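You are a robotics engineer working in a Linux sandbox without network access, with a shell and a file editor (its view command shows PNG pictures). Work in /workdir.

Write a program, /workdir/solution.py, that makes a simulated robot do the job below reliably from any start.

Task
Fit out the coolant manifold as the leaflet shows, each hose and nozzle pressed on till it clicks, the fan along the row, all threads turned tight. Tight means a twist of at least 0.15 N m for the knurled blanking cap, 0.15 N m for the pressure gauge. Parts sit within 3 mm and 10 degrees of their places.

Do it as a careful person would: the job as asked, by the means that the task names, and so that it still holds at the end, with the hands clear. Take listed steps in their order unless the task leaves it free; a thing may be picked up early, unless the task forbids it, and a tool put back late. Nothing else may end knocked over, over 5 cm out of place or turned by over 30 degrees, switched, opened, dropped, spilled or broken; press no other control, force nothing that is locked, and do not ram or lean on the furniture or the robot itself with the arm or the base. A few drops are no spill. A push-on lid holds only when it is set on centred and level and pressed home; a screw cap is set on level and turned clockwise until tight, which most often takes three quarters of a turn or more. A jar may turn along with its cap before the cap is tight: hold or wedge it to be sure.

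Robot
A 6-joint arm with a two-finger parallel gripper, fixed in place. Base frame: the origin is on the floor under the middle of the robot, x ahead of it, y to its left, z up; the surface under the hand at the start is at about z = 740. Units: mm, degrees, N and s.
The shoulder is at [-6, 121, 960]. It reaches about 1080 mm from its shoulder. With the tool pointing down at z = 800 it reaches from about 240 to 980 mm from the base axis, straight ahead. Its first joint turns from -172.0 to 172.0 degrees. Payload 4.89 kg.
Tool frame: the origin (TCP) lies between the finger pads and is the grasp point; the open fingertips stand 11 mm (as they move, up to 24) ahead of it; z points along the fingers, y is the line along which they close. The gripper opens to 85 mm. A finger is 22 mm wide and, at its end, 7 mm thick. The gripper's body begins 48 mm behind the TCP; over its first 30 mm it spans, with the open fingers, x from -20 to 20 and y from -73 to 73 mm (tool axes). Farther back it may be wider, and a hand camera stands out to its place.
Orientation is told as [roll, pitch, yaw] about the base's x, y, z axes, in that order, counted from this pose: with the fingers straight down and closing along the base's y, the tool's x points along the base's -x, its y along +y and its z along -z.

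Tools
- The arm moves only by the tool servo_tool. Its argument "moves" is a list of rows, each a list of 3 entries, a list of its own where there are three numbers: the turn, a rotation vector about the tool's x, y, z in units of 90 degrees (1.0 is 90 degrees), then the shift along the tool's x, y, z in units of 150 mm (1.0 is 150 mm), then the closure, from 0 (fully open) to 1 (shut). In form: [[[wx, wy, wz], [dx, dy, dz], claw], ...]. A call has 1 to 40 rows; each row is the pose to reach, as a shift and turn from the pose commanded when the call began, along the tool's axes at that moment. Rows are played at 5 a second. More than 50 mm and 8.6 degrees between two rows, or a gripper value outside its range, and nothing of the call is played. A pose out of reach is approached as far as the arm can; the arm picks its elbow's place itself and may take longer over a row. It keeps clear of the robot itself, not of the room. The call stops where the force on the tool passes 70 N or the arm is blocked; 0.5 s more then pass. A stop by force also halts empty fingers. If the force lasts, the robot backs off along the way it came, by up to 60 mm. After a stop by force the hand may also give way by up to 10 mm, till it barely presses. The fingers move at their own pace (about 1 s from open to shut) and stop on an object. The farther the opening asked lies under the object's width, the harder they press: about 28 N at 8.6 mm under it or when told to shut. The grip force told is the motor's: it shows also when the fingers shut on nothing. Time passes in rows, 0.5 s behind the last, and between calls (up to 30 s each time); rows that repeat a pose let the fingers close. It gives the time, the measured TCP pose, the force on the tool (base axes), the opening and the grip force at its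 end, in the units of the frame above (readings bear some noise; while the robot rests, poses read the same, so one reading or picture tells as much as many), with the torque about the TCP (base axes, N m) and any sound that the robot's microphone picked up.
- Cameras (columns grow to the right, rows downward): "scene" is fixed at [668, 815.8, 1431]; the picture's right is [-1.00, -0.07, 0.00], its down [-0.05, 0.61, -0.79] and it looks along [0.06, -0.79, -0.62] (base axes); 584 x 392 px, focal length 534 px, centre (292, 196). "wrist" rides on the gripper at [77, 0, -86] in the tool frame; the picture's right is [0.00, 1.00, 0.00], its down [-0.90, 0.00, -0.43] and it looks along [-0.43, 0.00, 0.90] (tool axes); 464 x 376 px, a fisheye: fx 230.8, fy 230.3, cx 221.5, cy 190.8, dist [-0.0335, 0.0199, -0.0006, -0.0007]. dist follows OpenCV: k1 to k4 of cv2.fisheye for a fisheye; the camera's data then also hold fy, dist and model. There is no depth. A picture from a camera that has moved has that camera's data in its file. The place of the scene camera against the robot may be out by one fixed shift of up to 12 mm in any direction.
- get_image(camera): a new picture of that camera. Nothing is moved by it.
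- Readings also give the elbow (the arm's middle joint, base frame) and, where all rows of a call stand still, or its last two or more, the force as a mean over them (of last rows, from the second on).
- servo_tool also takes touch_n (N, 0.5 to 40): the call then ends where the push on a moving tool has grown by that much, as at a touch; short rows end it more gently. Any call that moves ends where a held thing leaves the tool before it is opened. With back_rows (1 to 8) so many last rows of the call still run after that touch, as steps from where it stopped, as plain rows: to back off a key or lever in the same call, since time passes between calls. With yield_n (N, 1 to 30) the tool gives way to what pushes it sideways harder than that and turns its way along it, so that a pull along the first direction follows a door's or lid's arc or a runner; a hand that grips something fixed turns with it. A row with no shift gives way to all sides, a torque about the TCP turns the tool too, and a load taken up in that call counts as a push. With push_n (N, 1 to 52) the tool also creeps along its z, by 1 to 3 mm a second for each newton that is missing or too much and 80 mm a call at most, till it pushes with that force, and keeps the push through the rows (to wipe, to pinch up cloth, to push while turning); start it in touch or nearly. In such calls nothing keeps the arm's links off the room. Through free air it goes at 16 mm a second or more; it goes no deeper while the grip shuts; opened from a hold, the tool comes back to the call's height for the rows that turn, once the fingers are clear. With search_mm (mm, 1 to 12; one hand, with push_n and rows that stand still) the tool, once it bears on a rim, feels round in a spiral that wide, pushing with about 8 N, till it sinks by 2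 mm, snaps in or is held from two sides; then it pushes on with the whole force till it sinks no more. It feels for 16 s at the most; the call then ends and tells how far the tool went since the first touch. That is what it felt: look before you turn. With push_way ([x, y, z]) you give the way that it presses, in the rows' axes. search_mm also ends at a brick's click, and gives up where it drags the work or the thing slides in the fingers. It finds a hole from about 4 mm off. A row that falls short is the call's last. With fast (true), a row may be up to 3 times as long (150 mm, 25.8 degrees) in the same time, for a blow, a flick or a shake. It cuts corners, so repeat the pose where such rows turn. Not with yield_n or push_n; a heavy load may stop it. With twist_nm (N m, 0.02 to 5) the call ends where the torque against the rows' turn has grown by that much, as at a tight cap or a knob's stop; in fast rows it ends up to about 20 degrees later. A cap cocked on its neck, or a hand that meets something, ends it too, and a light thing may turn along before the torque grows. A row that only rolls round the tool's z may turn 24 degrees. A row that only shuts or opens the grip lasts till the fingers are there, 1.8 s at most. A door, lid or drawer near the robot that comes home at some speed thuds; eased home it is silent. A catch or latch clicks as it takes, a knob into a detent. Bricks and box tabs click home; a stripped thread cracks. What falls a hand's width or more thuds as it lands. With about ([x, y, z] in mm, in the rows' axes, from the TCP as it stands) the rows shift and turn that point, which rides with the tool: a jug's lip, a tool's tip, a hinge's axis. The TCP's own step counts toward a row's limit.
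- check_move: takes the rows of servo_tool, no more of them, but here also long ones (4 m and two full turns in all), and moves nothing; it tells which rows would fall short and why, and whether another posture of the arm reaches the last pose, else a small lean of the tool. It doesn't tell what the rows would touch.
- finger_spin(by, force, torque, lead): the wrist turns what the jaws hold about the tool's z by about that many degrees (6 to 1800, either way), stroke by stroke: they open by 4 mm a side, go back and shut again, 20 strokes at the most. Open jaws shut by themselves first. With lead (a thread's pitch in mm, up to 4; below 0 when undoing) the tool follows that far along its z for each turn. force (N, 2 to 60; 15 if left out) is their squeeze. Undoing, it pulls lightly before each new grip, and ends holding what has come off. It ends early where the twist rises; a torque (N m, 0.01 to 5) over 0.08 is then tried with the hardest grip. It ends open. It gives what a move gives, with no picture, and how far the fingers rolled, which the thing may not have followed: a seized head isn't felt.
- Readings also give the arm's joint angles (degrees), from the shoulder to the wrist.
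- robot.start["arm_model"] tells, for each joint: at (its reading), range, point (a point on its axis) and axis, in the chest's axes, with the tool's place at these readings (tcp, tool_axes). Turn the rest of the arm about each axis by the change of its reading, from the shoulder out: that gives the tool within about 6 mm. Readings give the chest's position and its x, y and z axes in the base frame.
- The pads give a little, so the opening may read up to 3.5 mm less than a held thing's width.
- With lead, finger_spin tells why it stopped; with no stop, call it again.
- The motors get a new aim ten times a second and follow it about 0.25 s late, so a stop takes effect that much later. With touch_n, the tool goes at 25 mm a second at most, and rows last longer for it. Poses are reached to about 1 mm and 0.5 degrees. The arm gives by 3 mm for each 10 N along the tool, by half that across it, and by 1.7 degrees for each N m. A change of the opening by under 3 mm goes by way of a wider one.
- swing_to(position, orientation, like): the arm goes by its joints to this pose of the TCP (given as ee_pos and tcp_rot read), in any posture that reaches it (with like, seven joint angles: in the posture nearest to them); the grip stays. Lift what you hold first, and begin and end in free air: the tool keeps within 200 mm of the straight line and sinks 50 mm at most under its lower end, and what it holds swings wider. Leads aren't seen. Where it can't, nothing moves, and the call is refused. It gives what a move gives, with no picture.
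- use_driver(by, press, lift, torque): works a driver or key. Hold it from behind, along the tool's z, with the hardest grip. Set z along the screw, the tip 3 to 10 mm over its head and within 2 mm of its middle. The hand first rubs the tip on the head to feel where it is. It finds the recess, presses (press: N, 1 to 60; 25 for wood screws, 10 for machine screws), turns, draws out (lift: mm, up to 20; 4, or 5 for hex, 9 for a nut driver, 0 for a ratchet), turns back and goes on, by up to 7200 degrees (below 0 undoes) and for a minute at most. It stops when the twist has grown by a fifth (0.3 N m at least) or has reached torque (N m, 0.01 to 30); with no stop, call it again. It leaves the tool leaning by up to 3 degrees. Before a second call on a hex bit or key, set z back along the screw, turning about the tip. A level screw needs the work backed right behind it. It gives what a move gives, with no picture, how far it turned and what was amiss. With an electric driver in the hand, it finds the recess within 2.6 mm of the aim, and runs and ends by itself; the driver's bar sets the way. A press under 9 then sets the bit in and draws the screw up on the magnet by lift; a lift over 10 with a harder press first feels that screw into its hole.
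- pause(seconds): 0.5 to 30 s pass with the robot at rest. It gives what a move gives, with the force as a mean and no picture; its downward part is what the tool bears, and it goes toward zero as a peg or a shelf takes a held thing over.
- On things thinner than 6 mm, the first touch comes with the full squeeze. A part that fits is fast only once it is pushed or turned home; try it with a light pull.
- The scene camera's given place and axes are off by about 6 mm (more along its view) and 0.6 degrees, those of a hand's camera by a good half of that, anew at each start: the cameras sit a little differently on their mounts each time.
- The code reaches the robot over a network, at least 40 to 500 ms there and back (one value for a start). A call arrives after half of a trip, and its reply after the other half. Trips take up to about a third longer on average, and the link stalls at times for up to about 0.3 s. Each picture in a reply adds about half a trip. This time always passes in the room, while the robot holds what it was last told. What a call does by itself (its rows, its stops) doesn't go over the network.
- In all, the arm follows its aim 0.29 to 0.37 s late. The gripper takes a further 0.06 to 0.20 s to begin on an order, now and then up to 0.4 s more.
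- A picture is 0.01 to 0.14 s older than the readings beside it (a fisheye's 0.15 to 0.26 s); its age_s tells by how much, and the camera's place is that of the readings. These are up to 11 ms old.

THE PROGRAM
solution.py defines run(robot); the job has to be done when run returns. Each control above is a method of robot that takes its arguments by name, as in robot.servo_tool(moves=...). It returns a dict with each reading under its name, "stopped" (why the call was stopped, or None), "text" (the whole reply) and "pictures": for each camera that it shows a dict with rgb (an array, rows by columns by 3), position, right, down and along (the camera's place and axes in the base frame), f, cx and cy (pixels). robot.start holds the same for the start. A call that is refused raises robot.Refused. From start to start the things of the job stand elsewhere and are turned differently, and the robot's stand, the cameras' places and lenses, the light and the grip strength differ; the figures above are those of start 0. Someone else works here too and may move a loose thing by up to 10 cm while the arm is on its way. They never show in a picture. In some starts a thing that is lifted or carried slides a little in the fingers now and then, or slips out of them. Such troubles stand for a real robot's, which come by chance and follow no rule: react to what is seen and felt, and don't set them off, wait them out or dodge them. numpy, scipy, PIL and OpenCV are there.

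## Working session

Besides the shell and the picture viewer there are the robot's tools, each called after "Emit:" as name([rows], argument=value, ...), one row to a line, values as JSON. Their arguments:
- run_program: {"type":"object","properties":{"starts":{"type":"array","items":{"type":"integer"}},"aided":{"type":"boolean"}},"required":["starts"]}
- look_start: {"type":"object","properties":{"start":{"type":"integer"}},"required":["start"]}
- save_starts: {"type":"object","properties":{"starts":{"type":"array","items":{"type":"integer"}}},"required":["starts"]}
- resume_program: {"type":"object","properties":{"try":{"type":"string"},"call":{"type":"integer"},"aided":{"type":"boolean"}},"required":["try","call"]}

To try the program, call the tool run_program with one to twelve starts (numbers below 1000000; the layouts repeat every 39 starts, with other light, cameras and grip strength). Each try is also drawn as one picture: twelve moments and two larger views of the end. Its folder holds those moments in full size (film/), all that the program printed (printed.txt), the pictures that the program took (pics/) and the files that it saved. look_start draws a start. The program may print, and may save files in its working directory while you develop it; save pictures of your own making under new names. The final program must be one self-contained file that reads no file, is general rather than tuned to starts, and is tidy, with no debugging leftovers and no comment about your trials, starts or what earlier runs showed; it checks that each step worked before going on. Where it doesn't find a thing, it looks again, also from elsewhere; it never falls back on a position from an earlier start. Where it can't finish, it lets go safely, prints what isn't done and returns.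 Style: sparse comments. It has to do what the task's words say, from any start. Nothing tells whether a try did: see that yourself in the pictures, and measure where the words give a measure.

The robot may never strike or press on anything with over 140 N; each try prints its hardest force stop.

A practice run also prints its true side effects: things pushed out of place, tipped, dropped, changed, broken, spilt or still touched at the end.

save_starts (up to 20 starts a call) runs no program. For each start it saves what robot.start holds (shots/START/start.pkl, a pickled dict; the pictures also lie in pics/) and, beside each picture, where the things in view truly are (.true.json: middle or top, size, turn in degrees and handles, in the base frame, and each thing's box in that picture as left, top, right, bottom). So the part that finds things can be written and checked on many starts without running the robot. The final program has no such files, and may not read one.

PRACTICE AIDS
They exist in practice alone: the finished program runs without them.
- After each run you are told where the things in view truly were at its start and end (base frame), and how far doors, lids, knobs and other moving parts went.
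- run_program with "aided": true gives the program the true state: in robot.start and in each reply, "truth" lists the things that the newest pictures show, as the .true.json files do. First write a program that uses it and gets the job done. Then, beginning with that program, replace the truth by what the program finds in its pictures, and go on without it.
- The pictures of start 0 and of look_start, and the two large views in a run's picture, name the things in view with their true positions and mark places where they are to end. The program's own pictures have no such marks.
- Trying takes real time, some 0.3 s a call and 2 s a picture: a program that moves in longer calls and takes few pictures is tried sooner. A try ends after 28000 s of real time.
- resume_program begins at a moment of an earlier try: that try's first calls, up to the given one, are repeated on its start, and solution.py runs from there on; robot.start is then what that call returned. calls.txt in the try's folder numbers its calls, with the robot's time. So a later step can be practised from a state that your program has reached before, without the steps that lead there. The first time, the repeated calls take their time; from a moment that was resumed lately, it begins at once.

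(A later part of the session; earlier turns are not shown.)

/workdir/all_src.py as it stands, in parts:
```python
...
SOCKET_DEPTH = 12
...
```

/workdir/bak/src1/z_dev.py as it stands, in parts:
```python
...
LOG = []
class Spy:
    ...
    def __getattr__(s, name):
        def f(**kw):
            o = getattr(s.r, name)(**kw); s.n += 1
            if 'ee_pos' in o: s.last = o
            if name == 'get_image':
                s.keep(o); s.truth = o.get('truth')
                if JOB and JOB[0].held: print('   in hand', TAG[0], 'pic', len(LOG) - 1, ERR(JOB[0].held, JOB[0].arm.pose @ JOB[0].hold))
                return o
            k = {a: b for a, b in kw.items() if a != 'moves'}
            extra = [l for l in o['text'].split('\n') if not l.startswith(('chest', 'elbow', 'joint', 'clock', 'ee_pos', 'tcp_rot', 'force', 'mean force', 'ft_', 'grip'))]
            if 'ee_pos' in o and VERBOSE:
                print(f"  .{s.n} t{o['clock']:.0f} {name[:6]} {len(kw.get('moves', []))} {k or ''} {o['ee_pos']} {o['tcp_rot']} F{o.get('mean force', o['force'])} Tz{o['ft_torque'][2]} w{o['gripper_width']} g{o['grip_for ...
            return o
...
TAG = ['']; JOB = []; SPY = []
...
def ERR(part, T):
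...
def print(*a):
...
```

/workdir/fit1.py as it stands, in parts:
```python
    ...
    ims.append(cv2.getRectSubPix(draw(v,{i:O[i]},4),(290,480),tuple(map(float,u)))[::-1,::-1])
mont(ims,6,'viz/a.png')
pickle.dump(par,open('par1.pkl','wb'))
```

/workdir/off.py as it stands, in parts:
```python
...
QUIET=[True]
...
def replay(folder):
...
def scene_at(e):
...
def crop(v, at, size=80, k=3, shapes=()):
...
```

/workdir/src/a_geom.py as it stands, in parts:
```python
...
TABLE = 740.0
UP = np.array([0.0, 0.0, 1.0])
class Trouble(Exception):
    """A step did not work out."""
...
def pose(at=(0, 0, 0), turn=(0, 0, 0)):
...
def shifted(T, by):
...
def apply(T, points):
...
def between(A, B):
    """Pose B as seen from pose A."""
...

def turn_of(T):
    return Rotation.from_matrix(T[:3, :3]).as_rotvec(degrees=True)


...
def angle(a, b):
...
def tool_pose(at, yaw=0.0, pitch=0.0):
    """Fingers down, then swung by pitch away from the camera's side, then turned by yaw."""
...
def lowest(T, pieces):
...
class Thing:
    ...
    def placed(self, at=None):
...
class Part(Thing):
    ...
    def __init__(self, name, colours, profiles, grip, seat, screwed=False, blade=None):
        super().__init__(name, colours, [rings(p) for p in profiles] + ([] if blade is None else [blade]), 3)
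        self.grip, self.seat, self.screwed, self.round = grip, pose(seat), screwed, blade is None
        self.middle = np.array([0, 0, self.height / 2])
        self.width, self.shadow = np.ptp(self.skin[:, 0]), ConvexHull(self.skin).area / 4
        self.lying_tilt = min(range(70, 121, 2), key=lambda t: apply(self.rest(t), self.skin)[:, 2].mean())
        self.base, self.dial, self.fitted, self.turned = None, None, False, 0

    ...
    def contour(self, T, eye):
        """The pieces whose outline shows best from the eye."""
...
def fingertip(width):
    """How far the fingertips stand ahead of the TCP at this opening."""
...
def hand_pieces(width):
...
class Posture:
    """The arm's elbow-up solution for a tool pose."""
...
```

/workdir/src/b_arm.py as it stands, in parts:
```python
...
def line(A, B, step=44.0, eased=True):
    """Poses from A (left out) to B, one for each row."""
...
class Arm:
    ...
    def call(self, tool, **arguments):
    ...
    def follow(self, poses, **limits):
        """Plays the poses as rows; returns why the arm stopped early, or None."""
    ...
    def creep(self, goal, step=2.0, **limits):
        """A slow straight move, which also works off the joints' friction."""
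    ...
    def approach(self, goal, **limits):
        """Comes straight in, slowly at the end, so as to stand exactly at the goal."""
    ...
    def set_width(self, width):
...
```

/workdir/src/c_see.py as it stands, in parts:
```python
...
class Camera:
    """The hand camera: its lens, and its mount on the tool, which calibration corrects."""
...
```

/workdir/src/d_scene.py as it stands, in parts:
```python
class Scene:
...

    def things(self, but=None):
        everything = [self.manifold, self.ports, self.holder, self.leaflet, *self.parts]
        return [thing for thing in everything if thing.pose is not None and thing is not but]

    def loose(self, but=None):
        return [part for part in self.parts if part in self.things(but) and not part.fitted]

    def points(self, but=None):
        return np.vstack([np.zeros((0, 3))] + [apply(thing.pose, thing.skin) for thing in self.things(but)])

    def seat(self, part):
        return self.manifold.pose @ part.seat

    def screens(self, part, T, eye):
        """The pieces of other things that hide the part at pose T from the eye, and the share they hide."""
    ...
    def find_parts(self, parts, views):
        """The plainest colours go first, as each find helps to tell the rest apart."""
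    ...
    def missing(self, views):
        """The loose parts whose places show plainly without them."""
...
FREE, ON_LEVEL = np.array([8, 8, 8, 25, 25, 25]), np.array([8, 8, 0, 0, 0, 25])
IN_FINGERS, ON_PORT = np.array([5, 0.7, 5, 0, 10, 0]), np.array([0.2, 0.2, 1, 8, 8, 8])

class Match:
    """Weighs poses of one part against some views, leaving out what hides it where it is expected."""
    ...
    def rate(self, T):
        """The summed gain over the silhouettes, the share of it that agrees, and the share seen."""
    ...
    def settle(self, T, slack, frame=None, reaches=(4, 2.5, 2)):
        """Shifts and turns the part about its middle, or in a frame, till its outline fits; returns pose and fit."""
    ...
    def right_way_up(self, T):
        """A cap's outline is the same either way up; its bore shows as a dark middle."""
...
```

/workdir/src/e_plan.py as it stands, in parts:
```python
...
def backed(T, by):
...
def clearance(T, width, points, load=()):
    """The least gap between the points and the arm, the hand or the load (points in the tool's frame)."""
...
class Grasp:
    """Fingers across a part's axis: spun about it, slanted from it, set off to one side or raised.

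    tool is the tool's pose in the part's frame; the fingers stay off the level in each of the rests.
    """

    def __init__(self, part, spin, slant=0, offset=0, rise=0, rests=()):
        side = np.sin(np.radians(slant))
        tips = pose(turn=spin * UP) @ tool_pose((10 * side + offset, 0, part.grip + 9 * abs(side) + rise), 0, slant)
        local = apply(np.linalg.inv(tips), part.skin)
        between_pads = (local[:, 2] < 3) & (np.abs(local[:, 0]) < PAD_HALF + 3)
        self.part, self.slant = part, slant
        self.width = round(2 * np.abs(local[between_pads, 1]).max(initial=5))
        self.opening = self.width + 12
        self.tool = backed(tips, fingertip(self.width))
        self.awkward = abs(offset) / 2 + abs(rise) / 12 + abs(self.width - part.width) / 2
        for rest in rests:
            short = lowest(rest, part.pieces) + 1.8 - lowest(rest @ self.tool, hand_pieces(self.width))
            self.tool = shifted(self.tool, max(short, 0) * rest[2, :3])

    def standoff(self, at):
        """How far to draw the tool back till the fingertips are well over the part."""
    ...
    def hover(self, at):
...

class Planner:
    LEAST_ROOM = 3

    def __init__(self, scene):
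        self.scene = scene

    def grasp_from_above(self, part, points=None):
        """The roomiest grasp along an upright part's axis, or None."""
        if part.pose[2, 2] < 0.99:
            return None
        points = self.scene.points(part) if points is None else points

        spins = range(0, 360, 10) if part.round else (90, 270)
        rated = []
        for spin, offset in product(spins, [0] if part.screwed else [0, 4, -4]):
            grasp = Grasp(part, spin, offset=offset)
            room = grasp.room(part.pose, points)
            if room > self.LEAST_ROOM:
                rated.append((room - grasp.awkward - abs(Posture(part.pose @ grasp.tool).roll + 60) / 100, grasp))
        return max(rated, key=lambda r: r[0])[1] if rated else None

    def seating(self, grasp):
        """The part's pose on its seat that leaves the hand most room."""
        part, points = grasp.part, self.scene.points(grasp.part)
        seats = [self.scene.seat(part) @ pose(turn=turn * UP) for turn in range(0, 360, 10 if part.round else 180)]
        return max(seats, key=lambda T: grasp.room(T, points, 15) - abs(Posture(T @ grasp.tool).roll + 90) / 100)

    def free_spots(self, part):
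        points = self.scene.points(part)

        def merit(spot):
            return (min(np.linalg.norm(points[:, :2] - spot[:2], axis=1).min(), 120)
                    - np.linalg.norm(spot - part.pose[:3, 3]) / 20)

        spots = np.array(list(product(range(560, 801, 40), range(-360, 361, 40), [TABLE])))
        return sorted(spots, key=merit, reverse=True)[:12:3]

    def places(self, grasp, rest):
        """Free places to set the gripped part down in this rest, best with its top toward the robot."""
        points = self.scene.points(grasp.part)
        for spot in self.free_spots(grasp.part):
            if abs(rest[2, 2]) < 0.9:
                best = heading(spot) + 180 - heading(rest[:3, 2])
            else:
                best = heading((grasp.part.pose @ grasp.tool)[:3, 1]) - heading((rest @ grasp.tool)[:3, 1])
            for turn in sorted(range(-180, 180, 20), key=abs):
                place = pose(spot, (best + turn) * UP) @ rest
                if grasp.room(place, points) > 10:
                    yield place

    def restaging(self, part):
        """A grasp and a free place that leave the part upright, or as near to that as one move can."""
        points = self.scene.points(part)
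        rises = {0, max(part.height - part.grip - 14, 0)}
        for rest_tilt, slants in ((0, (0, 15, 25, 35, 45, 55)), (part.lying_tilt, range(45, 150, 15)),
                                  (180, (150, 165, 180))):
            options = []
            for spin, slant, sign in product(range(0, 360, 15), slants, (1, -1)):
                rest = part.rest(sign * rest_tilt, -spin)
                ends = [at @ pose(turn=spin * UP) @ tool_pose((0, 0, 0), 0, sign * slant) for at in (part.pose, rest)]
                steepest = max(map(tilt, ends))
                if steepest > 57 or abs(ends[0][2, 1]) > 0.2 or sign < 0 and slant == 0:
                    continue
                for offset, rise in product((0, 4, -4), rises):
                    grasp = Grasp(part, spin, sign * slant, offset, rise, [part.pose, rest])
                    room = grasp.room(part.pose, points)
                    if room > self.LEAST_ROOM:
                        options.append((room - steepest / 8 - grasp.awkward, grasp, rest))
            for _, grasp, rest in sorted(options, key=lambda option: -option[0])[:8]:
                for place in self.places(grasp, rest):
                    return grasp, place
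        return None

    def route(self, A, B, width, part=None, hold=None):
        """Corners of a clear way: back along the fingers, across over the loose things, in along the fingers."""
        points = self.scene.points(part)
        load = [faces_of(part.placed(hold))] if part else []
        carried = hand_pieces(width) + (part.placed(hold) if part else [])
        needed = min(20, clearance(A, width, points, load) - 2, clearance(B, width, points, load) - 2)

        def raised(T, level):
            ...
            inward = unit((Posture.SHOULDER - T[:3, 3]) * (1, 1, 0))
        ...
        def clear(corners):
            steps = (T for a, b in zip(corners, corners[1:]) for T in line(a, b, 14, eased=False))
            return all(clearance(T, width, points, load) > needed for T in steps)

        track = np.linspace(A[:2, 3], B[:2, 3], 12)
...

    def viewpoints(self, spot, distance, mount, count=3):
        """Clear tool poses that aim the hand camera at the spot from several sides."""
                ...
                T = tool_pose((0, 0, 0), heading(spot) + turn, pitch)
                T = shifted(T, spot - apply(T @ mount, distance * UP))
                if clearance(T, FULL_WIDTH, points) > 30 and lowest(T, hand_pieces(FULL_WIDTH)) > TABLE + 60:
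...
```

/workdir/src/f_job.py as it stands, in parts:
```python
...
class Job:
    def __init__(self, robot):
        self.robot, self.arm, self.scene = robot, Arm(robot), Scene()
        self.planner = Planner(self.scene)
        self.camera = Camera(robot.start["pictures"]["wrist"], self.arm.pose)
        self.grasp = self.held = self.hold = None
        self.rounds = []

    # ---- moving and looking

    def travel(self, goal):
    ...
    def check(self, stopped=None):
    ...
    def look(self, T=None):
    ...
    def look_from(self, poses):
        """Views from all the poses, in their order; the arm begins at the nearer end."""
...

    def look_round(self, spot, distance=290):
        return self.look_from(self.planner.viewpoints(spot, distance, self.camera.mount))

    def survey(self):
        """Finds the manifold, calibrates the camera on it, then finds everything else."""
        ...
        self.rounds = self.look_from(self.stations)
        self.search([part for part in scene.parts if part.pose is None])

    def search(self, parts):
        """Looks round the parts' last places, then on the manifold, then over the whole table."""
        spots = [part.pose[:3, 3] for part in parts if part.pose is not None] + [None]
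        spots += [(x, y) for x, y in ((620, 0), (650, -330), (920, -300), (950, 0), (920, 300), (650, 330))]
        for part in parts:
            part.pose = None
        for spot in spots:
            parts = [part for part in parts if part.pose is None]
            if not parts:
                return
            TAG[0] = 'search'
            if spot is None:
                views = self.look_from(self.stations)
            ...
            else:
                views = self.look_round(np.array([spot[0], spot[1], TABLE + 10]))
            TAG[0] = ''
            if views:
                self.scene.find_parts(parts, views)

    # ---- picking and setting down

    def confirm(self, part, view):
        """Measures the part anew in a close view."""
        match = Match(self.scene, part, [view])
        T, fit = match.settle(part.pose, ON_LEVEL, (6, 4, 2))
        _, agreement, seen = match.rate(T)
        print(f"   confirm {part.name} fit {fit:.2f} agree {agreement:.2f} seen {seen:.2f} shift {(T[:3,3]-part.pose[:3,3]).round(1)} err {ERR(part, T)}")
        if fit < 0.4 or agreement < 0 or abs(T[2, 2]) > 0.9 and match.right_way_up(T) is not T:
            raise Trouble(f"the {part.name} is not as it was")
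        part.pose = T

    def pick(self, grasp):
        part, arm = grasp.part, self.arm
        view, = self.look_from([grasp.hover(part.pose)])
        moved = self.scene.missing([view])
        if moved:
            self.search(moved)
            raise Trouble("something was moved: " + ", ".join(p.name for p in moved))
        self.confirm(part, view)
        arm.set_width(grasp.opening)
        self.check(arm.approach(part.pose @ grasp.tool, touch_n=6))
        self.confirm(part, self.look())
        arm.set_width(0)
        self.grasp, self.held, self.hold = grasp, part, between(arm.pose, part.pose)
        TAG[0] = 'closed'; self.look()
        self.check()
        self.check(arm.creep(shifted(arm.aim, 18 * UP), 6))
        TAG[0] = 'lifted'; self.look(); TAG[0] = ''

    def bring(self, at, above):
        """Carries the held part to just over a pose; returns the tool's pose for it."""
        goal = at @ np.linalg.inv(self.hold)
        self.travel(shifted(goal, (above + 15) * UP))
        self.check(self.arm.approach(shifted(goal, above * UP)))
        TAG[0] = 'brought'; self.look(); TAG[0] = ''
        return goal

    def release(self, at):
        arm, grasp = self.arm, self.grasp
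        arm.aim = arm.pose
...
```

```bash
cd /workdir; python - <<'E'
def sub(f,a,b):
    s=open(f).read(); assert s.count(a)==1,(f,a,s.count(a)); open(f,'w').write(s.replace(a,b))
P='src/e_plan.py'
s=open(P).read()
a=s.index('class Planner:'); b=s.index('    def free_spots')
s=s[:a]+'''class Planner:
    LEAST_ROOM = 3

    def __init__(self, scene, camera):
        self.scene, self.camera = scene, camera

    def merit(self, grasp, points):
        """Counts the room round the hand, a plain grip and a clear view of the part."""
        part = grasp.part
        room = grasp.room(part.pose, points)
        if room < self.LEAST_ROOM:
            return -np.inf
        _, hidden = self.scene.screens(part, part.pose, (part.pose @ grasp.tool @ self.camera.mount)[:3, 3])
        return room - grasp.awkward - 8 * hidden

    def grasp_from_above(self, part, points=None):
        """The best grasp along an upright part's axis, or None."""
        if angle(part.pose[:3, 2], UP) > 8 and not self.scene.on_port(part):
            return None
        points = self.scene.points(part) if points is None else points
        spins = range(0, 360, 10) if part.round else (90, 270)
        grasps = [Grasp(part, spin, offset=offset) for spin, offset in product(spins, [0] if part.screwed else [0, 4, -4])]
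        merits = [self.merit(grasp, points) - abs(Posture(part.pose @ grasp.tool).roll + 60) / 100 for grasp in grasps]
        return grasps[np.argmax(merits)] if max(merits) > -np.inf else None

    def handy(self, part):
        """Whether the part can still be gripped from above when its turn comes."""
        earlier = self.scene.parts[:self.scene.parts.index(part)]
        points = [self.scene.points(*self.scene.parts)] + [apply(self.scene.seat(p), p.skin) for p in earlier]
        return self.grasp_from_above(part, np.vstack(points)) is not None

    def seats(self, part):
        return [self.scene.seat(part) @ pose(turn=turn * UP) for turn in range(0, 360, 10 if part.round else 180)]

    def seating(self, grasp):
        """The part's pose on its seat that leaves the hand most room, above all from what is fixed."""
        part = grasp.part
        if self.scene.on_port(part):
            return min(self.seats(part), key=lambda T: angle(T[:3, 0], part.pose[:3, 0]))
        points, fixed = self.scene.points(part), self.scene.points(*self.scene.loose())
        return max(self.seats(part), key=lambda T: 10 * grasp.room(T, fixed, 5) + grasp.room(T, points, 15)
                   - abs(Posture(T @ grasp.tool).roll + 90) / 100)

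    def in_the_way(self, grasp, seat):
        """A loose part that the hand would touch at the seat, or while it turns there."""
        turns, margin = (self.seats(grasp.part), 7) if grasp.part.screwed else ([seat], self.LEAST_ROOM)
        for other in self.scene.loose(grasp.part):
            points = apply(other.pose, other.skin)
            if apart(other.pose, seat) < 140 and any(-np.inf < grasp.room(T, points) < margin for T in turns):
                return other
        return None

'''+s[b:]
open(P,'w').write(s)
sub(P,'''    def places(self, grasp, rest):
        """Free places to set the gripped part down in this rest, best with its top toward the robot."""
        points = self.scene.points(grasp.part)
''','''    def place(self, grasp):
        """A free place to set the gripped part down, best with its top toward the robot, or None."""
        points, rest = self.scene.points(grasp.part), grasp.rest
''')
sub(P,'''                    yield place
''','''                    return place
        return None
''')
sub(P,'''    def restaging(self, part):
        """A grasp and a free place that leave the part upright, or as near to that as one move can."""
        points = self.scene.points(part)
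''','''    def restaging(self, part, points):
        """A grasp that lets the part be set down upright, or as near to that as one move can; or None."""
''')
sub(P,'''                    grasp = Grasp(part, spin, sign * slant, offset, rise, [part.pose, rest])
                    room = grasp.room(part.pose, points)
                    if room > self.LEAST_ROOM:
                        options.append((room - steepest / 8 - grasp.awkward, grasp, rest))
            for _, grasp, rest in sorted(options, key=lambda option: -option[0])[:8]:
                for place in self.places(grasp, rest):
                    return grasp, place
''','''                    grasp = Grasp(part, spin, sign * slant, offset, rise, rest)
                    options.append((self.merit(grasp, points) - steepest / 8, grasp))
            for merit, grasp in sorted(options, key=lambda option: -option[0])[:12]:
                if merit > -np.inf and self.place(grasp) is not None:
                    return grasp
''')
sub(P,'''    tool is the tool's pose in the part's frame; the fingers stay off the level in each of the rests.
    """

    def __init__(self, part, spin, slant=0, offset=0, rise=0, rests=()):''','''    tool is the tool's pose in the part's frame; rest is how the part is to be set down, if it has to be.
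    """

    def __init__(self, part, spin, slant=0, offset=0, rise=0, rest=None):''')
sub(P,'''        self.part, self.slant = part, slant
''','''        self.part, self.rest = part, part.rest(0) if rest is None else rest
        self.slant = slant  #D
''')
sub(P,'''        for rest in rests:
            short = lowest(rest, part.pieces) + 1.8 - lowest(rest @ self.tool, hand_pieces(self.width))
            self.tool = shifted(self.tool, max(short, 0) * rest[2, :3])
''','''        for at in () if rest is None else (part.pose, rest):
            short = lowest(at, part.pieces) + 1.8 - lowest(at @ self.tool, hand_pieces(self.width))
            self.tool = shifted(self.tool, max(short, 0) * at[2, :3])
''')
sub(P,'''        needed = min(20, clearance(A, width, points, load) - 2, clearance(B, width, points, load) - 2)
''','''        needed = min([20] + [clearance(T, width, points, load) - 2 for T in (A, B) if Posture(T).possible])
''')
sub(P,'''            return all(clearance(T, width, points, load) > needed for T in steps)
''','''            steps = dropwhile(lambda T: not Posture(T).possible, steps)
            return all(clearance(T, width, points, load) > needed for T in steps)
''')
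sub('src/a_geom.py','''def turn_of(T):''','''def apart(A, B):
    """How far two poses are from each other, seen from above."""
    return np.linalg.norm((A - B)[:2, 3])


def turn_of(T):''')
sub('src/a_geom.py','self.base, self.dial, self.fitted, self.turned = None, None, False, 0','self.base, self.dial = None, None\n        self.fitted, self.fast, self.turned, self.straightened = False, False, 0, 0')
D='src/d_scene.py'
sub(D,'''    def things(self, but=None):
        everything = [self.manifold, self.ports, self.holder, self.leaflet, *self.parts]
        return [thing for thing in everything if thing.pose is not None and thing is not but]

    def loose(self, but=None):
        return [part for part in self.parts if part in self.things(but) and not part.fitted]

    def points(self, but=None):
        return np.vstack([np.zeros((0, 3))] + [apply(thing.pose, thing.skin) for thing in self.things(but)])

    def seat(self, part):
        return self.manifold.pose @ part.seat
''','''    def things(self, *but):
        everything = [self.manifold, self.ports, self.holder, self.leaflet, *self.parts]
        return [thing for thing in everything if thing.pose is not None and thing not in but]

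    def loose(self, *but):
        return [part for part in self.parts if part in self.things(*but) and not part.fitted]

    def points(self, *but):
        return np.vstack([np.zeros((0, 3))] + [apply(thing.pose, thing.skin) for thing in self.things(*but)])

    def seat(self, part):
        return self.manifold.pose @ part.seat

    def on_port(self, part):
        off = between(self.seat(part), part.pose)
        return np.linalg.norm(off[:3, 3] - 4 * UP) < 9 and off[2, 2] > 0.9
''')
sub(D,'IN_FINGERS, ON_PORT = np.array([5, 0.7, 5, 0, 10, 0]), np.array([0.2, 0.2, 1, 8, 8, 8])','IN_FINGERS, ON_SEAT = np.array([5, 0.7, 5, 0, 10, 0]), np.array([4, 4, 1, 6, 6, 10])')

J='src/f_job.py'
s=open(J).read()
a=s.index('    # ---- picking and setting down')
s=s[:a]+'''    # ---- picking and setting down

    def confirm(self, part, view):
        """Measures the part anew in a close view."""
        match = Match(self.scene, part, [view], part.pose)
        if match.hidden > 0.6 or self.scene.on_port(part):
            return
        T, fit = match.settle(part.pose, ON_LEVEL, reaches=(6, 4, 2))
        total, agreement, seen = match.rate(T)
        print(f"   confirm {part.name} fit {fit:.2f} agree {agreement:.2f} seen {seen:.2f} hid {match.hidden:.2f} shift {(T[:3,3]-part.pose[:3,3]).round(1)} err {ERR(part, T)}")  #D
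        if fit < 0.4 or agreement < 0 and seen > 0.25 or abs(T[2, 2]) > 0.9 and match.right_way_up(T) is not T:
            raise Trouble(f"the {part.name} is not as it was")
        part.pose = T

    def grip(self, grasp):
        part, arm = grasp.part, self.arm
        self.grasp, self.unsure = grasp, [part]
        view, = self.look_from([grasp.hover(part.pose)])
        moved = self.scene.missing([view])
        if moved:
            self.unsure = moved
            raise Trouble("no longer in its place: " + ", ".join(p.name for p in moved))
        self.confirm(part, view)
        arm.set_width(grasp.opening)
        self.check(arm.approach(part.pose @ grasp.tool, touch_n=6))
        self.confirm(part, self.look())
        arm.set_width(0)
        self.held, self.hold = part, between(arm.pose, part.pose)
        self.hold[1, 3] -= apply(self.hold, part.grip * UP)[1]
        self.check()
        TAG[0] = 'closed'  #D
        seen, fit = self.seen_hold()
        self.last_seen = seen if fit > 0.7 else self.hold

    def seen_hold(self):
        """The held part's pose in the tool's frame as the camera shows it, and how well that fits."""
        view = self.look()
        TAG[0] = ''  #D
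        T, pads = view.tool @ self.hold, view.tool @ pose((fingertip(self.arm.width) - 10) * UP)
        T, fit = Match(self.scene, self.held, [view], T).settle(T, IN_FINGERS, pads, (7, 4, 2.5, 2))
        return between(view.tool, T), fit

    def follow_slide(self):
        """Corrects the hold if the part has slid in the fingers; returns whether it is still good to fit with."""
        def extent(hold):
            corners = np.vstack(self.held.contour(hold, self.camera.mount[:3, 3]))
            rows = self.camera.pixels(apply(between(self.camera.mount, hold), corners))[:, 1]
            return np.array([rows.min(), rows.max()])

        TAG[0] = 'brought'  #D
        seen, fit = self.seen_hold()
        slide, pixels = seen @ np.linalg.inv(self.last_seen), np.abs(extent(seen) - extent(self.last_seen)).max()
        print(f"   slide {self.held.name} px {pixels:.1f} fit {fit:.2f} foot {((slide @ self.hold) - self.hold)[:3, 3].round(1)} turn {turn_of(slide)[1]:.1f} err {ERR(self.held, self.arm.pose @ self.hold)}")  #D
        if fit < 0.4 or pixels < 1.2:
            return fit >= 0.4
        self.hold, self.last_seen = slide @ self.hold, seen
        return pixels < 3 if self.held.screwed else abs(turn_of(slide)[1]) < 5

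    def lift(self):
        self.check(self.arm.creep(shifted(self.arm.aim, 18 * UP), 5, touch_n=8))

    def tool_for(self, at, above=0):
        """The tool's pose that puts the held part at a pose, or over it."""
        return shifted(at @ np.linalg.inv(self.hold), above * UP)

    def release(self, at):
        arm, grasp = self.arm, self.grasp
        arm.aim = arm.pose
        arm.set_width(grasp.opening)
        grasp.part.pose, self.held = at, None
        self.check(arm.follow(line(arm.aim, backed(arm.aim, grasp.standoff(at)), 20)))

    def set_down(self):
        place = self.planner.place(self.grasp)
        if place is None:
            raise Trouble(f"there is no free place for the {self.held.name}")
        self.lift()
        self.travel(self.tool_for(place, 28))
        self.follow_slide()
        self.check(self.arm.approach(self.tool_for(place, 12), touch_n=6))
        self.arm.creep(self.tool_for(place, -12), 1.5, touch_n=2.5)
        self.check()
        self.release(place)

    def restage(self, part):
        """Sets a part down where, and as, it is easier to grip; first moves neighbours that hinder that."""
        scene = self.scene
        near = sorted(scene.loose(part), key=lambda other: apart(other.pose, part.pose))
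        for candidate in [part] + [other for other in near if apart(other.pose, part.pose) < 120]:
            grasp = self.planner.restaging(candidate, scene.points(candidate))
            if grasp:
                print(f"restage {candidate.name} tilt {angle(candidate.pose[:3,2],UP):.0f} slant {grasp.slant} to {angle(grasp.rest[:3,2],UP):.0f}")  #D
                self.grip(grasp)
                self.set_down()
                return self.search()
        raise Trouble(f"the {part.name} cannot be gripped")

    # ---- fitting

    def press_on(self, part, seat):
        """Presses till it clicks, then tries it with a light pull."""
        arm = self.arm
        arm.heard = ""
        arm.creep(self.tool_for(seat, -4), 1.5, touch_n=3)
        for force in (20, 22, 26):
            self.check()
            if not part.fast and "snap" not in arm.heard:
                arm.follow([arm.aim] * 5, push_n=force, search_mm=4)
        self.check()
        clicked, part.fast = part.fast or "snap" in arm.heard, False
        if not clicked:
            raise Trouble(f"the {part.name} did not click")
        stopped = arm.creep(shifted(arm.aim, 14 * UP), 1.5, touch_n=5)
        self.check()
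        if not stopped:
            raise Trouble(f"the {part.name} came off")
        part.fast = True
        self.release(seat)

    def spin(self, part, by, **settings):
        reply = self.arm.call("finger_spin", by=by, force=20, lead=np.sign(by), **settings)
        part.turned += reply["fingers rolled"]
        self.arm.aim, self.arm.closure = self.arm.pose, 1.0
        return reply["text"]

    def screw_on(self, part, seat):
        """Turns till the torque rises; backs the part off again if that comes too soon."""
        arm = self.arm
        arm.creep(self.tool_for(seat, -4), 1.5, touch_n=3)
        self.check()
        arm.follow([arm.aim] * 3, push_n=6)
        self.check()
        if (arm.pose - self.tool_for(seat))[2, 3] > 7.7:
            raise Trouble(f"the {part.name} did not go on its stud")
        self.held, part.pose = None, seat
        part.fast = any("rose to the torque" in self.spin(part, 720, torque=torque) for torque in (0.25, 0.25, 0.25, 0.19))
        if part.fast and part.turned < 450:
            self.spin(part, -part.turned - 360)
            self.held, part.fast, part.turned = part if arm.width < self.grasp.width + 2 else None, False, 0
            raise Trouble(f"the {part.name} jammed on its stud")
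        self.release(seat)
        if not part.fast:
            raise Trouble(f"the {part.name} did not get tight")

    def judge(self, part, views):
        """Whether the part shows on its seat and stands straight; notes its pose if it leans."""
        match = Match(self.scene, part, views, part.pose)
        T, fit = match.settle(part.pose, ON_SEAT)
        off = between(part.pose, T)
        aside = np.linalg.norm(apply(off, np.outer((0, part.height), UP))[:, :2], axis=1).max()
        print(f"   inspect {part.name} fit {fit:.2f} rate {np.round(match.rate(T)[1:], 2)} aside {aside:.1f} turn {turn_of(off).round()} seat err {ERR(part, part.pose)}")  #D
        if fit < 0.4:
            part.fitted, self.unsure = False, [part]
            raise Trouble(f"the {part.name} does not show on its seat")
        crooked = aside > 2.5 or np.linalg.norm(turn_of(off)[:2 if part.round else 3]) > 7
        if crooked and not part.screwed and part.straightened < 2:
            print(f"the {part.name} stands crooked")
            part.pose, part.straightened = T, part.straightened + 1
            return False
        return True

    def advance(self, part):
        """Takes the next step toward fitting the part."""
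        grasp = self.planner.grasp_from_above(part)
        if grasp is None:
            return self.restage(part)
        seat = self.planner.seating(grasp)
        other = self.planner.in_the_way(grasp, seat)
        if other:
            return self.restage(other)
        self.grip(grasp)
        if not self.scene.on_port(part):
            part.fast, part.turned = False, 0
            self.lift()
            self.travel(self.tool_for(seat, 34))
            if not self.follow_slide():
                raise Trouble(f"the {part.name} slid in the fingers")
            self.check(self.arm.approach(self.tool_for(seat, 18), touch_n=6))
        (self.screw_on if part.screwed else self.press_on)(part, seat)
        TAG[0] = 'inspect'  #D
        views = self.look_from(self.stations)
        TAG[0] = ''  #D
        part.fitted = self.judge(part, views)
        self.rounds, self.unsure = views, []

    # ---- keeping at it

    def let_go(self):
        """Sets a held part down at a free place, or failing that on whatever lies below."""
        try:
            if self.held:
                self.set_down()
        except Trouble as trouble:
            print(trouble)
        if self.held:
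            self.arm.creep(shifted(self.arm.aim, -200 * UP), 3, touch_n=3)
            self.release(self.arm.pose @ self.hold)

    def recover(self):
        """Frees the hand and finds the parts whose places are in doubt."""
        if self.held:
            self.let_go()
        elif self.grasp and self.arm.pose[2, 3] < self.grasp.hover(self.grasp.part.pose)[2, 3] - 5:
            self.release(self.grasp.part.pose)
        self.search()

    def persist(self, part, step, done):
        for _ in range(12):
            try:
                if self.unsure:
                    self.recover()
                if part.pose is None or done(part):
                    return
                step(part)
            except Trouble as trouble:
                print(trouble)
                self.unsure = self.unsure or [part]

    def work(self):
        parts = self.scene.parts
        self.survey()
        for part in parts:
            self.persist(part, self.restage, self.planner.handy)
        for _ in range(3):
            for part in parts:
                print("==", part.name)  #D
                if not part.fitted and (part.base is None or part.base.fitted):
                    self.unsure += [part] if part.pose is None else []
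                    self.persist(part, self.advance, lambda p: p.fitted)
            if self.all_in_place():
                return

    def all_in_place(self):
        """A nozzle in its place shows that its hose is too."""
        for part in self.scene.parts:
            try:
                if part.fitted and (part.screwed or part.base):
                    part.fitted = self.judge(part, self.rounds)
            except Trouble as trouble:
                print(trouble)
        return all(part.fitted for part in self.scene.parts)

    def finish(self):
        self.let_go()
        self.arm.follow(line(self.arm.aim, backed(self.arm.aim, 25), 20))
        self.travel(tool_pose((520, 0, 1060)))


def run(robot):
    job = Job(robot)
    JOB.append(job)  #D
    for stage in (job.work, job.finish):
        try:
            stage()
        except Trouble as trouble:
            print(trouble)
    left = [part.name for part in job.scene.parts if not part.fitted]
    print("Not done: " + ", ".join(left) if left else "The manifold is fitted out.")
'''
open(J,'w').write(s)
sub(J,'''        self.planner = Planner(self.scene)
        self.camera = Camera(robot.start["pictures"]["wrist"], self.arm.pose)
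        self.grasp = self.held = self.hold = None
        self.rounds = []
''','''        self.camera = Camera(robot.start["pictures"]["wrist"], self.arm.pose)
        self.planner = Planner(self.scene, self.camera)
        self.grasp = self.held = self.hold = self.last_seen = None
        self.stations, self.rounds, self.unsure = [], [], []
''')
sub(J,'''        self.search([part for part in scene.parts if part.pose is None])

    def search(self, parts):
        """Looks round the parts' last places, then on the manifold, then over the whole table."""
        spots = [part.pose[:3, 3] for part in parts if part.pose is not None] + [None]
        spots += [(x, y) for x, y in ((620, 0), (650, -330), (920, -300), (950, 0), (920, 300), (650, 330))]
        for part in parts:
            part.pose = None
        for spot in spots:
            parts = [part for part in parts if part.pose is None]
            if not parts:
                return
            TAG[0] = 'search'
''','''        self.unsure = [part for part in scene.parts if part.pose is None]
        self.search()

    def search(self):
        """Looks for the parts in doubt round their last places, then on the manifold, then all over the table."""
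        spots = [part.pose[:2, 3] for part in self.unsure if part.pose is not None] + [None]
        spots += [(620, 0), (650, -330), (920, -300), (950, 0), (920, 300), (650, 330)]
        for part in self.unsure:
            part.pose = None
        self.grasp = None
        for spot in spots:
            parts = [part for part in self.unsure if part.pose is None]
            if not parts:
                break
            TAG[0] = 'search'  #D
''')
sub(J,'''                views = self.look_round(np.array([spot[0], spot[1], TABLE + 10]))
            TAG[0] = ''
            if views:
                self.scene.find_parts(parts, views)
''','''                views = self.look_from(self.planner.viewpoints(np.r_[spot, TABLE + 10]))
            TAG[0] = ''  #D
            if views:
                self.scene.find_parts(parts, views)
        self.unsure = []
''')
sub(J,'''    def look_round(self, spot, distance=290):
        return self.look_from(self.planner.viewpoints(spot, distance, self.camera.mount))

''','')
sub(P,'def viewpoints(self, spot, distance, mount, count=3):','def viewpoints(self, spot, distance=290, count=3):')
sub(P,'apply(T @ mount, distance * UP)','apply(T @ self.camera.mount, distance * UP)')
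Z='src/z_dev.py'
sub(Z,'''                if JOB and JOB[0].held: print('   in hand', TAG[0], 'pic', len(LOG) - 1, ERR(JOB[0].held, JOB[0].arm.pose @ JOB[0].hold))
''','')
sub(Z,"            k = {a: b","            if name == 'finger_spin' and not hasattr(SPY[0], 'x_') if False else False: pass\n            k = {a: b")
E
sed -i '/if False else False/d' src/z_dev.py; grep -n "fingers rolled\|fingers_rolled" -r bak/src1 devlib.py runs/00*/printed.txt | head -3 | cut -c1-200; ls runs/013_start0; head -c 600 runs/013_start0/calls.txt
```

```text
runs/007_start0/printed.txt:6:SPIN clock: 17.9 | ee_pos: [756.4, 11.1, 807.0] | tcp_rot: [0.0, 0.0, 0.0] | force: [-0.2, 0.2, 0.0] | mean force: [-0.06, -0.1, 1.42] | ft_torque: [0.01, -0.01, 0.02] | 
runs/007_start0/printed.txt:14:SPIN clock: 85.8 | ee_pos: [757.8, 84.9, 803.3] | tcp_rot: [0.9, -0.4, 0.4] | force: [-0.8, -0.8, -1.1] | mean force: [-0.08, 0.04, -0.06] | ft_torque: [0.01, 0.02, 0.0]
runs/007_start0/printed.txt:15:SPIN clock: 122.8 | ee_pos: [758.0, 84.7, 802.0] | tcp_rot: [0.7, -0.5, -19.6] | force: [0.5, 0.2, 0.5] | mean force: [0.12, -0.02, -0.09] | ft_torque: [-0.03, 0.02, 0.0
calls.txt
film
film.png
log.pkl
pics
printed.txt
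solution.py
trace.txt
1 4.4 s servo_tool
2 4.5 s get_image
3 12.2 s servo_tool
4 12.3 s get_image
5 17.1 s servo_tool
6 17.2 s get_image
7 22.4 s servo_tool
8 22.5 s get_image
9 27.5 s servo_tool
10 27.5 s get_image
11 31.2 s servo_tool
12 31.3 s get_image
13 37.5 s servo_tool
14 37.5 s get_image
15 43.4 s servo_tool
16 43.4 s get_image
17 67.7 s servo_tool
18 67.8 s get_image
19 73.6 s servo_tool
20 73.7 s get_image
21 79.5 s servo_tool
22 79.5 s get_image
23 91.0 s servo_tool
24 91.1 s get_image
25 93.1 s servo_tool
26 97.4 s servo_tool
27 97.5 s get_image
28 99.0 s servo_tool
29 99.0 s get_image
30 100.6 s servo
```

```bash
cd /workdir; cat > sub.py <<'E'
def sub(f,a,b):
    f='/workdir/src/'+[n for n in __import__('os').listdir('/workdir/src') if n.startswith(f+'_')][0]
    s=open(f).read(); assert s.count(a)==1,(f,a,s.count(a)); open(f,'w').write(s.replace(a,b))
E
rm -f src/survey_only.py; python - <<'E'
from sub import sub
sub('f','        self.check(arm.follow(line(arm.aim, backed(arm.aim, grasp.standoff(at)), 20)))','        arm.follow(line(arm.aim, backed(arm.aim, grasp.standoff(at)), 20))')
sub('f','lead=np.sign(by)','lead=1 if by > 0 else -1')
sub('f','''        arm.creep(self.tool_for(seat, -4), 1.5, touch_n=3)
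        for force in (20, 22, 26):
''','''        if part.fast:
            arm.creep(self.tool_for(seat), 1, touch_n=20)
        else:
            arm.creep(self.tool_for(seat, -4), 1.5, touch_n=3)
        for force in (20, 22, 26):
''')
E
cat > mk.sh <<'E'
cd /workdir
if [ "$1" = final ]; then cat src/[a-y]_*.py | grep -v '  #D$' > solution.py; else cat src/[a-z]_*.py > solution.py; fi
python -c "import solution"
E
sh mk.sh
cat > t7.py <<'E'
from off import *
QUIET[0]=False
import types
# judge on logged inspections, with and without the part
rows={}
for f in sorted(glob.glob(sys.argv[1])):
  L,cam,V=replay(f); idx=[i for i,e in enumerate(L) if e['tag']=='inspect']; prev=[9,10,11]; done=set()
  for k in range(0,len(idx)-2,3):
    ii=idx[k:k+3]; sc=scene_at(L[ii[0]])
    new=[p for p in sc.parts if p.fitted and p.name not in done]
    for p in new:
        done.add(p.name); out=[]
        for vs in (ii,prev):
            m=Match(sc,p,[V[i] for i in vs],p.pose); T,fit=m.settle(p.pose,ON_SEAT); off=between(p.pose,T)
            out+=[fit,m.rate(T)[1]]
            if vs is ii: out+=[np.linalg.norm(apply(off,np.outer((0,p.height),UP))[:,:2],axis=1).max(),np.linalg.norm(turn_of(off)[:2 if p.round else 3])]
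        rows.setdefault(p.name,[]).append(out)
    prev=ii
np.set_printoptions(suppress=True,linewidth=200,precision=2)
for n,r in rows.items():
    r=np.array(r); print(n.ljust(19),'with: fit>',r[:,0].min().round(2),'agree>',r[:,1].min().round(2),'aside<',r[:,2].max().round(1),'turn<',r[:,3].max().round(1),'| without: fit<',r[:,4].max().round(2),'agree<',r[:,5].max().round(2))
E
python t7.py 'runs/013*'
```

```text
pressure gauge      with: fit> 0.97 agree> 0.73 aside< 1.2 turn< 2.1 | without: fit< 0.23 agree< 0.21
left blanking cap   with: fit> 0.67 agree> -0.8 aside< 1.6 turn< 10.4 | without: fit< 0.48 agree< 0.26
right blanking cap  with: fit> 0.81 agree> 0.53 aside< 1.0 turn< 2.4 | without: fit< 0.5 agree< -0.38
five-link hose      with: fit> 0.93 agree> 0.97 aside< 0.4 turn< 0.4 | without: fit< 0.32 agree< -0.99
three-link hose     with: fit> 0.91 agree> 0.53 aside< 0.9 turn< 0.5 | without: fit< 0.33 agree< -0.97
four-link hose      with: fit> 0.79 agree> 0.82 aside< 0.8 turn< 1.2 | without: fit< 0.4 agree< -0.66
two-link hose       with: fit> 0.88 agree> 0.71 aside< 0.5 turn< 0.9 | without: fit< 0.53 agree< -0.96
fan nozzle          with: fit> 0.93 agree> 0.96 aside< 1.9 turn< 3.1 | without: fit< 0.43 agree< -0.99
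wide nozzle         with: fit> 0.82 agree> 0.85 aside< 2.7 turn< 6.5 | without: fit< 0.39 agree< -0.85
bell nozzle         with: fit> 0.98 agree> 0.99 aside< 1.6 turn< 3.2 | without: fit< 0.3 agree< -0.73
fine nozzle         with: fit> 0.96 agree> 0.71 aside< 1.6 turn< 2.3 | without: fit< 0.48 agree< -0.86
```

```bash
cd /workdir; python - <<'E'
from sub import sub
sub('f','np.outer((0, part.height), UP)','np.outer((0, part.height - 2 * SOCKET_DEPTH), UP)')
sub('f','        if fit < 0.4:\n            part.fitted','        if fit < 0.45 or not part.screwed and match.rate(T)[1] < 0:\n            part.fitted')
sub('f','aside > 2.5 or np.linalg.norm(turn_of(off)[:2 if part.round else 3]) > 7','aside > 2.2 or np.linalg.norm(turn_of(off)[:2 if part.round else 3]) > 8')
E
sh mk.sh; cat > t5.py <<'E'
from off import *
L,cam,V=replay('runs/013_start5'); idx=[i for i,e in enumerate(L) if e['tag']=='inspect']
rows=[]
for k,pi in ((8,8),(1,1)):
    ii=idx[3*k:3*k+3]; sc=scene_at(L[ii[0]]); p=sc.parts[pi]
    m=Match(sc,p,[V[i] for i in ii],p.pose); T,fit=m.settle(p.pose,ON_SEAT)
    rows.append(np.hstack([crop(V[i],apply(T,p.middle),70,4,[p.placed(T)]) for i in ii]))
cv2.imwrite('viz/a.png',np.vstack(rows)[...,::-1])
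E
python t5.py
```

```text
(no output)
```

View /workdir/viz/a.png

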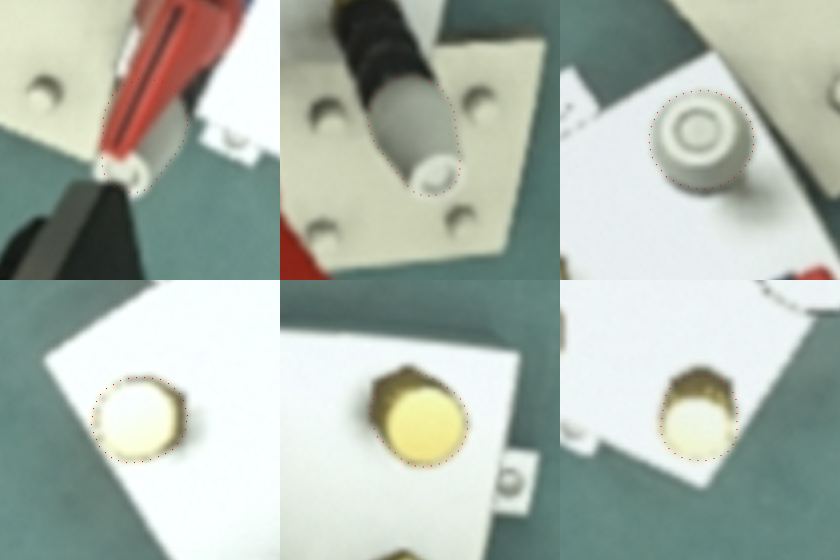

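Emit:
run_program(starts=[2,10,21,28], aided=true)

```text
start 2: the program crashed; ended at 45 s after 16 calls; force stops 0; side effects: none; picture: runs/014_start2/film.png
truly, at the start (base frame, mm): three-link hose middle [929.0, 244.0, 770.0], turned 121.0 degrees; wide nozzle middle [911.0, 113.0, 755.0], turned 31.0 degrees; five-link hose middle [863.0, 212.0, 798.0], turned -96.0 degrees; fan nozzle middle [780.0, -180.0, 760.0], turned -31.0 degrees; two-link hose middle [735.0, 150.0, 762.0], turned 102.0 degrees; fine nozzle middle [859.0, -82.0, 762.0], turned 40.0 degrees; four-link hose middle [667.0, 153.0, 778.0], turned -42.0 degrees; bell nozzle middle [944.0, -184.0, 756.0], turned -49.0 degrees; knurled blanking cap middle [859.0, -173.0, 747.0], turned -56.0 degrees; knurled blanking cap middle [718.0, 84.0, 747.0], turned -140.0 degrees; pressure gauge middle [681.0, -58.0, 754.0], turned -42.0 degrees; hose holder middle [836.0, 245.0, 751.0], turned -96.0 degrees
truly, at the end (base frame, mm): three-link hose middle [929.0, 244.0, 770.0], turned 121.0 degrees; wide nozzle middle [911.0, 113.0, 755.0], turned 31.0 degrees; five-link hose middle [863.0, 212.0, 798.0], turned -96.0 degrees; fan nozzle middle [780.0, -180.0, 760.0], turned -31.0 degrees; two-link hose middle [735.0, 150.0, 762.0], turned 102.0 degrees; fine nozzle middle [859.0, -82.0, 762.0], turned 40.0 degrees; four-link hose middle [667.0, 153.0, 778.0], turned -42.0 degrees; bell nozzle middle [944.0, -184.0, 756.0], turned -49.0 degrees; knurled blanking cap middle [859.0, -173.0, 747.0], turned -56.0 degrees; knurled blanking cap middle [718.0, 84.0, 747.0], turned -140.0 degrees; pressure gauge middle [681.0, -58.0, 754.0], turned -42.0 degrees; hose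 holder middle [836.0, 245.0, 751.0], turned -96.0 degrees; leaflet middle [1132.0, -32.0, 873.0], turned -101.0 degrees

real 42 cpu 5 pics 9
Traceback (most recent call last):
  File "solution.py", line 1479, in run
    _run(Spy(robot))
    ~~~~^^^^^^^^^^^^
  File "solution.py", line 1431, in run
    stage()
    ~~~~~^^
  File "solution.py", line 1398, in work
    self.survey()
    ~~~~~~~~~~~^^
  File "solution.py", line 1146, in survey
    scene.find_parts(scene.parts, views)
    ~~~~~~~~~~~~~~~~^^^^^^^^^^^^^^^^^^^^
  File "solution.py", line 804, in find_parts
    part.pose = self.find(part, views)
                ~~~~~~~~~^^^^^^^^^^^^^
  File "solution.py", line 788, in find
    for T in [T for _, T, _ in found[:3]] + [on_port] * (match.total(on_port) > 0):
                                            ~~~~~~~~~~^~~~~~~~~~~~~~~~~~~~~~~~~~~~
TypeError: can't multiply sequence by non-int of type 'numpy.bool'

start 10: the program crashed; ended at 43 s after 16 calls; force stops 0; side effects: none; picture: runs/014_start10/film.png
truly, at the start (base frame, mm): three-link hose middle [647.0, 33.0, 770.0], turned 120.0 degrees; wide nozzle middle [857.0, -90.0, 755.0], turned 125.0 degrees; five-link hose middle [978.0, 144.0, 798.0], turned -67.0 degrees; fan nozzle middle [649.0, -23.0, 760.0], turned -99.0 degrees; two-link hose middle [663.0, 215.0, 762.0], turned 64.0 degrees; fine nozzle middle [894.0, -322.0, 762.0], turned -55.0 degrees; four-link hose middle [810.0, 305.0, 778.0], turned 91.0 degrees; bell nozzle middle [600.0, -147.0, 756.0], turned 120.0 degrees; knurled blanking cap middle [599.0, 112.0, 747.0], turned 101.0 degrees; knurled blanking cap middle [725.0, -36.0, 747.0], turned 101.0 degrees; pressure gauge middle [952.0, 0.0, 754.0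], turned 145.0 degrees
truly, at the end (base frame, mm): three-link hose middle [647.0, 33.0, 770.0], turned 120.0 degrees; wide nozzle middle [857.0, -90.0, 755.0], turned 125.0 degrees; five-link hose middle [978.0, 144.0, 798.0], turned -67.0 degrees; fan nozzle middle [649.0, -23.0, 760.0], turned -99.0 degrees; two-link hose middle [663.0, 215.0, 762.0], turned 64.0 degrees; fine nozzle middle [894.0, -322.0, 762.0], turned -55.0 degrees; four-link hose middle [810.0, 305.0, 778.0], turned 91.0 degrees; bell nozzle middle [600.0, -147.0, 756.0], turned 120.0 degrees; knurled blanking cap middle [599.0, 112.0, 747.0], turned 101.0 degrees; knurled blanking cap middle [725.0, -36.0, 747.0], turned 101.0 degrees; pressure gauge middle [952.0, 0.0, 754.0], turned 145.0 degrees; hose holder middle [939.0, 160.0, 751.0], turned -67.0 degrees; leaflet middle [1168.0, -120.0, 873.0], turned -98.0 degrees

real 43 cpu 5 pics 9
Traceback (most recent call last):
  File "solution.py", line 1479, in run
    _run(Spy(robot))
    ~~~~^^^^^^^^^^^^
  File "solution.py", line 1431, in run
    stage()
    ~~~~~^^
  File "solution.py", line 1398, in work
    self.survey()
    ~~~~~~~~~~~^^
  File "solution.py", line 1146, in survey
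    scene.find_parts(scene.parts, views)
    ~~~~~~~~~~~~~~~~^^^^^^^^^^^^^^^^^^^^
  File "solution.py", line 804, in find_parts
    part.pose = self.find(part, views)
                ~~~~~~~~~^^^^^^^^^^^^^
  File "solution.py", line 788, in find
    for T in [T for _, T, _ in found[:3]] + [on_port] * (match.total(on_port) > 0):
                                            ~~~~~~~~~~^~~~~~~~~~~~~~~~~~~~~~~~~~~~
TypeError: can't multiply sequence by non-int of type 'numpy.bool'

start 21: the program crashed; ended at 47 s after 16 calls; force stops 0; side effects: none; picture: runs/014_start21/film.png
truly, at the start (base frame, mm): three-link hose middle [666.0, 26.0, 770.0], turned -13.0 degrees; wide nozzle middle [1009.0, 48.0, 755.0], turned 115.0 degrees; five-link hose middle [932.0, 241.0, 798.0], turned -95.0 degrees; fan nozzle middle [705.0, -96.0, 760.0], turned -3.0 degrees; two-link hose middle [719.0, 23.0, 762.0], turned 119.0 degrees; fine nozzle middle [940.0, -319.0, 762.0], turned 150.0 degrees; four-link hose middle [884.0, 370.0, 752.0], turned -6.0 degrees; bell nozzle middle [939.0, 18.0, 756.0], turned -163.0 degrees; knurled blanking cap middle [941.0, 177.0, 747.0], turned -49.0 degrees; knurled blanking cap middle [858.0, -232.0, 747.0], turned -107.0 degrees; pressure gauge middle [632.0, -101.0, 754.0], turned 170.0 degrees
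truly, at the end (base frame, mm): three-link hose middle [666.0, 26.0, 770.0], turned -13.0 degrees; wide nozzle middle [1009.0, 48.0, 755.0], turned 115.0 degrees; fan nozzle middle [705.0, -96.0, 760.0], turned -3.0 degrees; two-link hose middle [719.0, 23.0, 762.0], turned 119.0 degrees; fine nozzle middle [940.0, -319.0, 762.0], turned 150.0 degrees; four-link hose middle [884.0, 370.0, 752.0], turned -6.0 degrees; bell nozzle middle [939.0, 18.0, 756.0], turned -163.0 degrees; knurled blanking cap middle [941.0, 177.0, 747.0], turned -49.0 degrees; knurled blanking cap middle [858.0, -232.0, 747.0], turned -107.0 degrees; pressure gauge middle [632.0, -101.0, 754.0], turned 170.0 degrees; hose holder middle [905.0, 274.0, 751.0], turned -95.0 degrees; leaflet middle [1228.0, 36.0, 873.0], turned -90.0 degrees

real 44 cpu 5 pics 9
Traceback (most recent call last):
  File "solution.py", line 1479, in run
    _run(Spy(robot))
    ~~~~^^^^^^^^^^^^
  File "solution.py", line 1431, in run
    stage()
    ~~~~~^^
  File "solution.py", line 1398, in work
    self.survey()
    ~~~~~~~~~~~^^
  File "solution.py", line 1146, in survey
    scene.find_parts(scene.parts, views)
    ~~~~~~~~~~~~~~~~^^^^^^^^^^^^^^^^^^^^
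  File "solution.py", line 804, in find_parts
    part.pose = self.find(part, views)
                ~~~~~~~~~^^^^^^^^^^^^^
  File "solution.py", line 788, in find
    for T in [T for _, T, _ in found[:3]] + [on_port] * (match.total(on_port) > 0):
                                            ~~~~~~~~~~^~~~~~~~~~~~~~~~~~~~~~~~~~~~
TypeError: can't multiply sequence by non-int of type 'numpy.bool'

start 28: the program crashed; ended at 50 s after 16 calls; force stops 0; side effects: none; picture: runs/014_start28/film.png
truly, at the start (base frame, mm): three-link hose middle [833.0, 195.0, 751.0], turned -64.0 degrees; wide nozzle middle [793.0, -283.0, 755.0], turned 172.0 degrees; five-link hose middle [842.0, 265.0, 798.0], turned -92.0 degrees; fan nozzle middle [665.0, -21.0, 760.0], turned 87.0 degrees; two-link hose middle [674.0, 178.0, 762.0], turned 9.0 degrees; fine nozzle middle [677.0, -173.0, 762.0], turned -73.0 degrees; four-link hose middle [908.0, 227.0, 778.0], turned -167.0 degrees; bell nozzle middle [614.0, -103.0, 756.0], turned -24.0 degrees; knurled blanking cap middle [843.0, -170.0, 747.0], turned -81.0 degrees; knurled blanking cap middle [712.0, -30.0, 747.0], turned -68.0 degrees; pressure gauge middle [884.0, 93.0, 754.0], turned 171.0 degrees
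truly, at the end (base frame, mm): three-link hose middle [833.0, 195.0, 751.0], turned -64.0 degrees; wide nozzle middle [793.0, -283.0, 755.0], turned 172.0 degrees; five-link hose middle [842.0, 265.0, 798.0], turned -92.0 degrees; fan nozzle middle [665.0, -21.0, 760.0], turned 87.0 degrees; two-link hose middle [674.0, 178.0, 762.0], turned 9.0 degrees; fine nozzle middle [677.0, -173.0, 762.0], turned -73.0 degrees; four-link hose middle [908.0, 227.0, 778.0], turned -167.0 degrees; bell nozzle middle [614.0, -103.0, 756.0], turned -24.0 degrees; knurled blanking cap middle [843.0, -170.0, 747.0], turned -81.0 degrees; knurled blanking cap middle [712.0, -30.0, 747.0], turned -68.0 degrees; pressure gauge middle [884.0, 93.0, 754.0], turned 171.0 degrees; hose holder middle [813.0, 297.0, 751.0], turned -92.0 degrees; leaflet middle [1102.0, 183.0, 873.0], turned -106.0 degrees

real 43 cpu 5 pics 9
Traceback (most recent call last):
  File "solution.py", line 1479, in run
    _run(Spy(robot))
    ~~~~^^^^^^^^^^^^
  File "solution.py", line 1431, in run
    stage()
    ~~~~~^^
  File "solution.py", line 1398, in work
    self.survey()
    ~~~~~~~~~~~^^
  File "solution.py", line 1146, in survey
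    scene.find_parts(scene.parts, views)
    ~~~~~~~~~~~~~~~~^^^^^^^^^^^^^^^^^^^^
  File "solution.py", line 804, in find_parts
    part.pose = self.find(part, views)
                ~~~~~~~~~^^^^^^^^^^^^^
  File "solution.py", line 788, in find
    for T in [T for _, T, _ in found[:3]] + [on_port] * (match.total(on_port) > 0):
                                            ~~~~~~~~~~^~~~~~~~~~~~~~~~~~~~~~~~~~~~
TypeError: can't multiply sequence by non-int of type 'numpy.bool'
```

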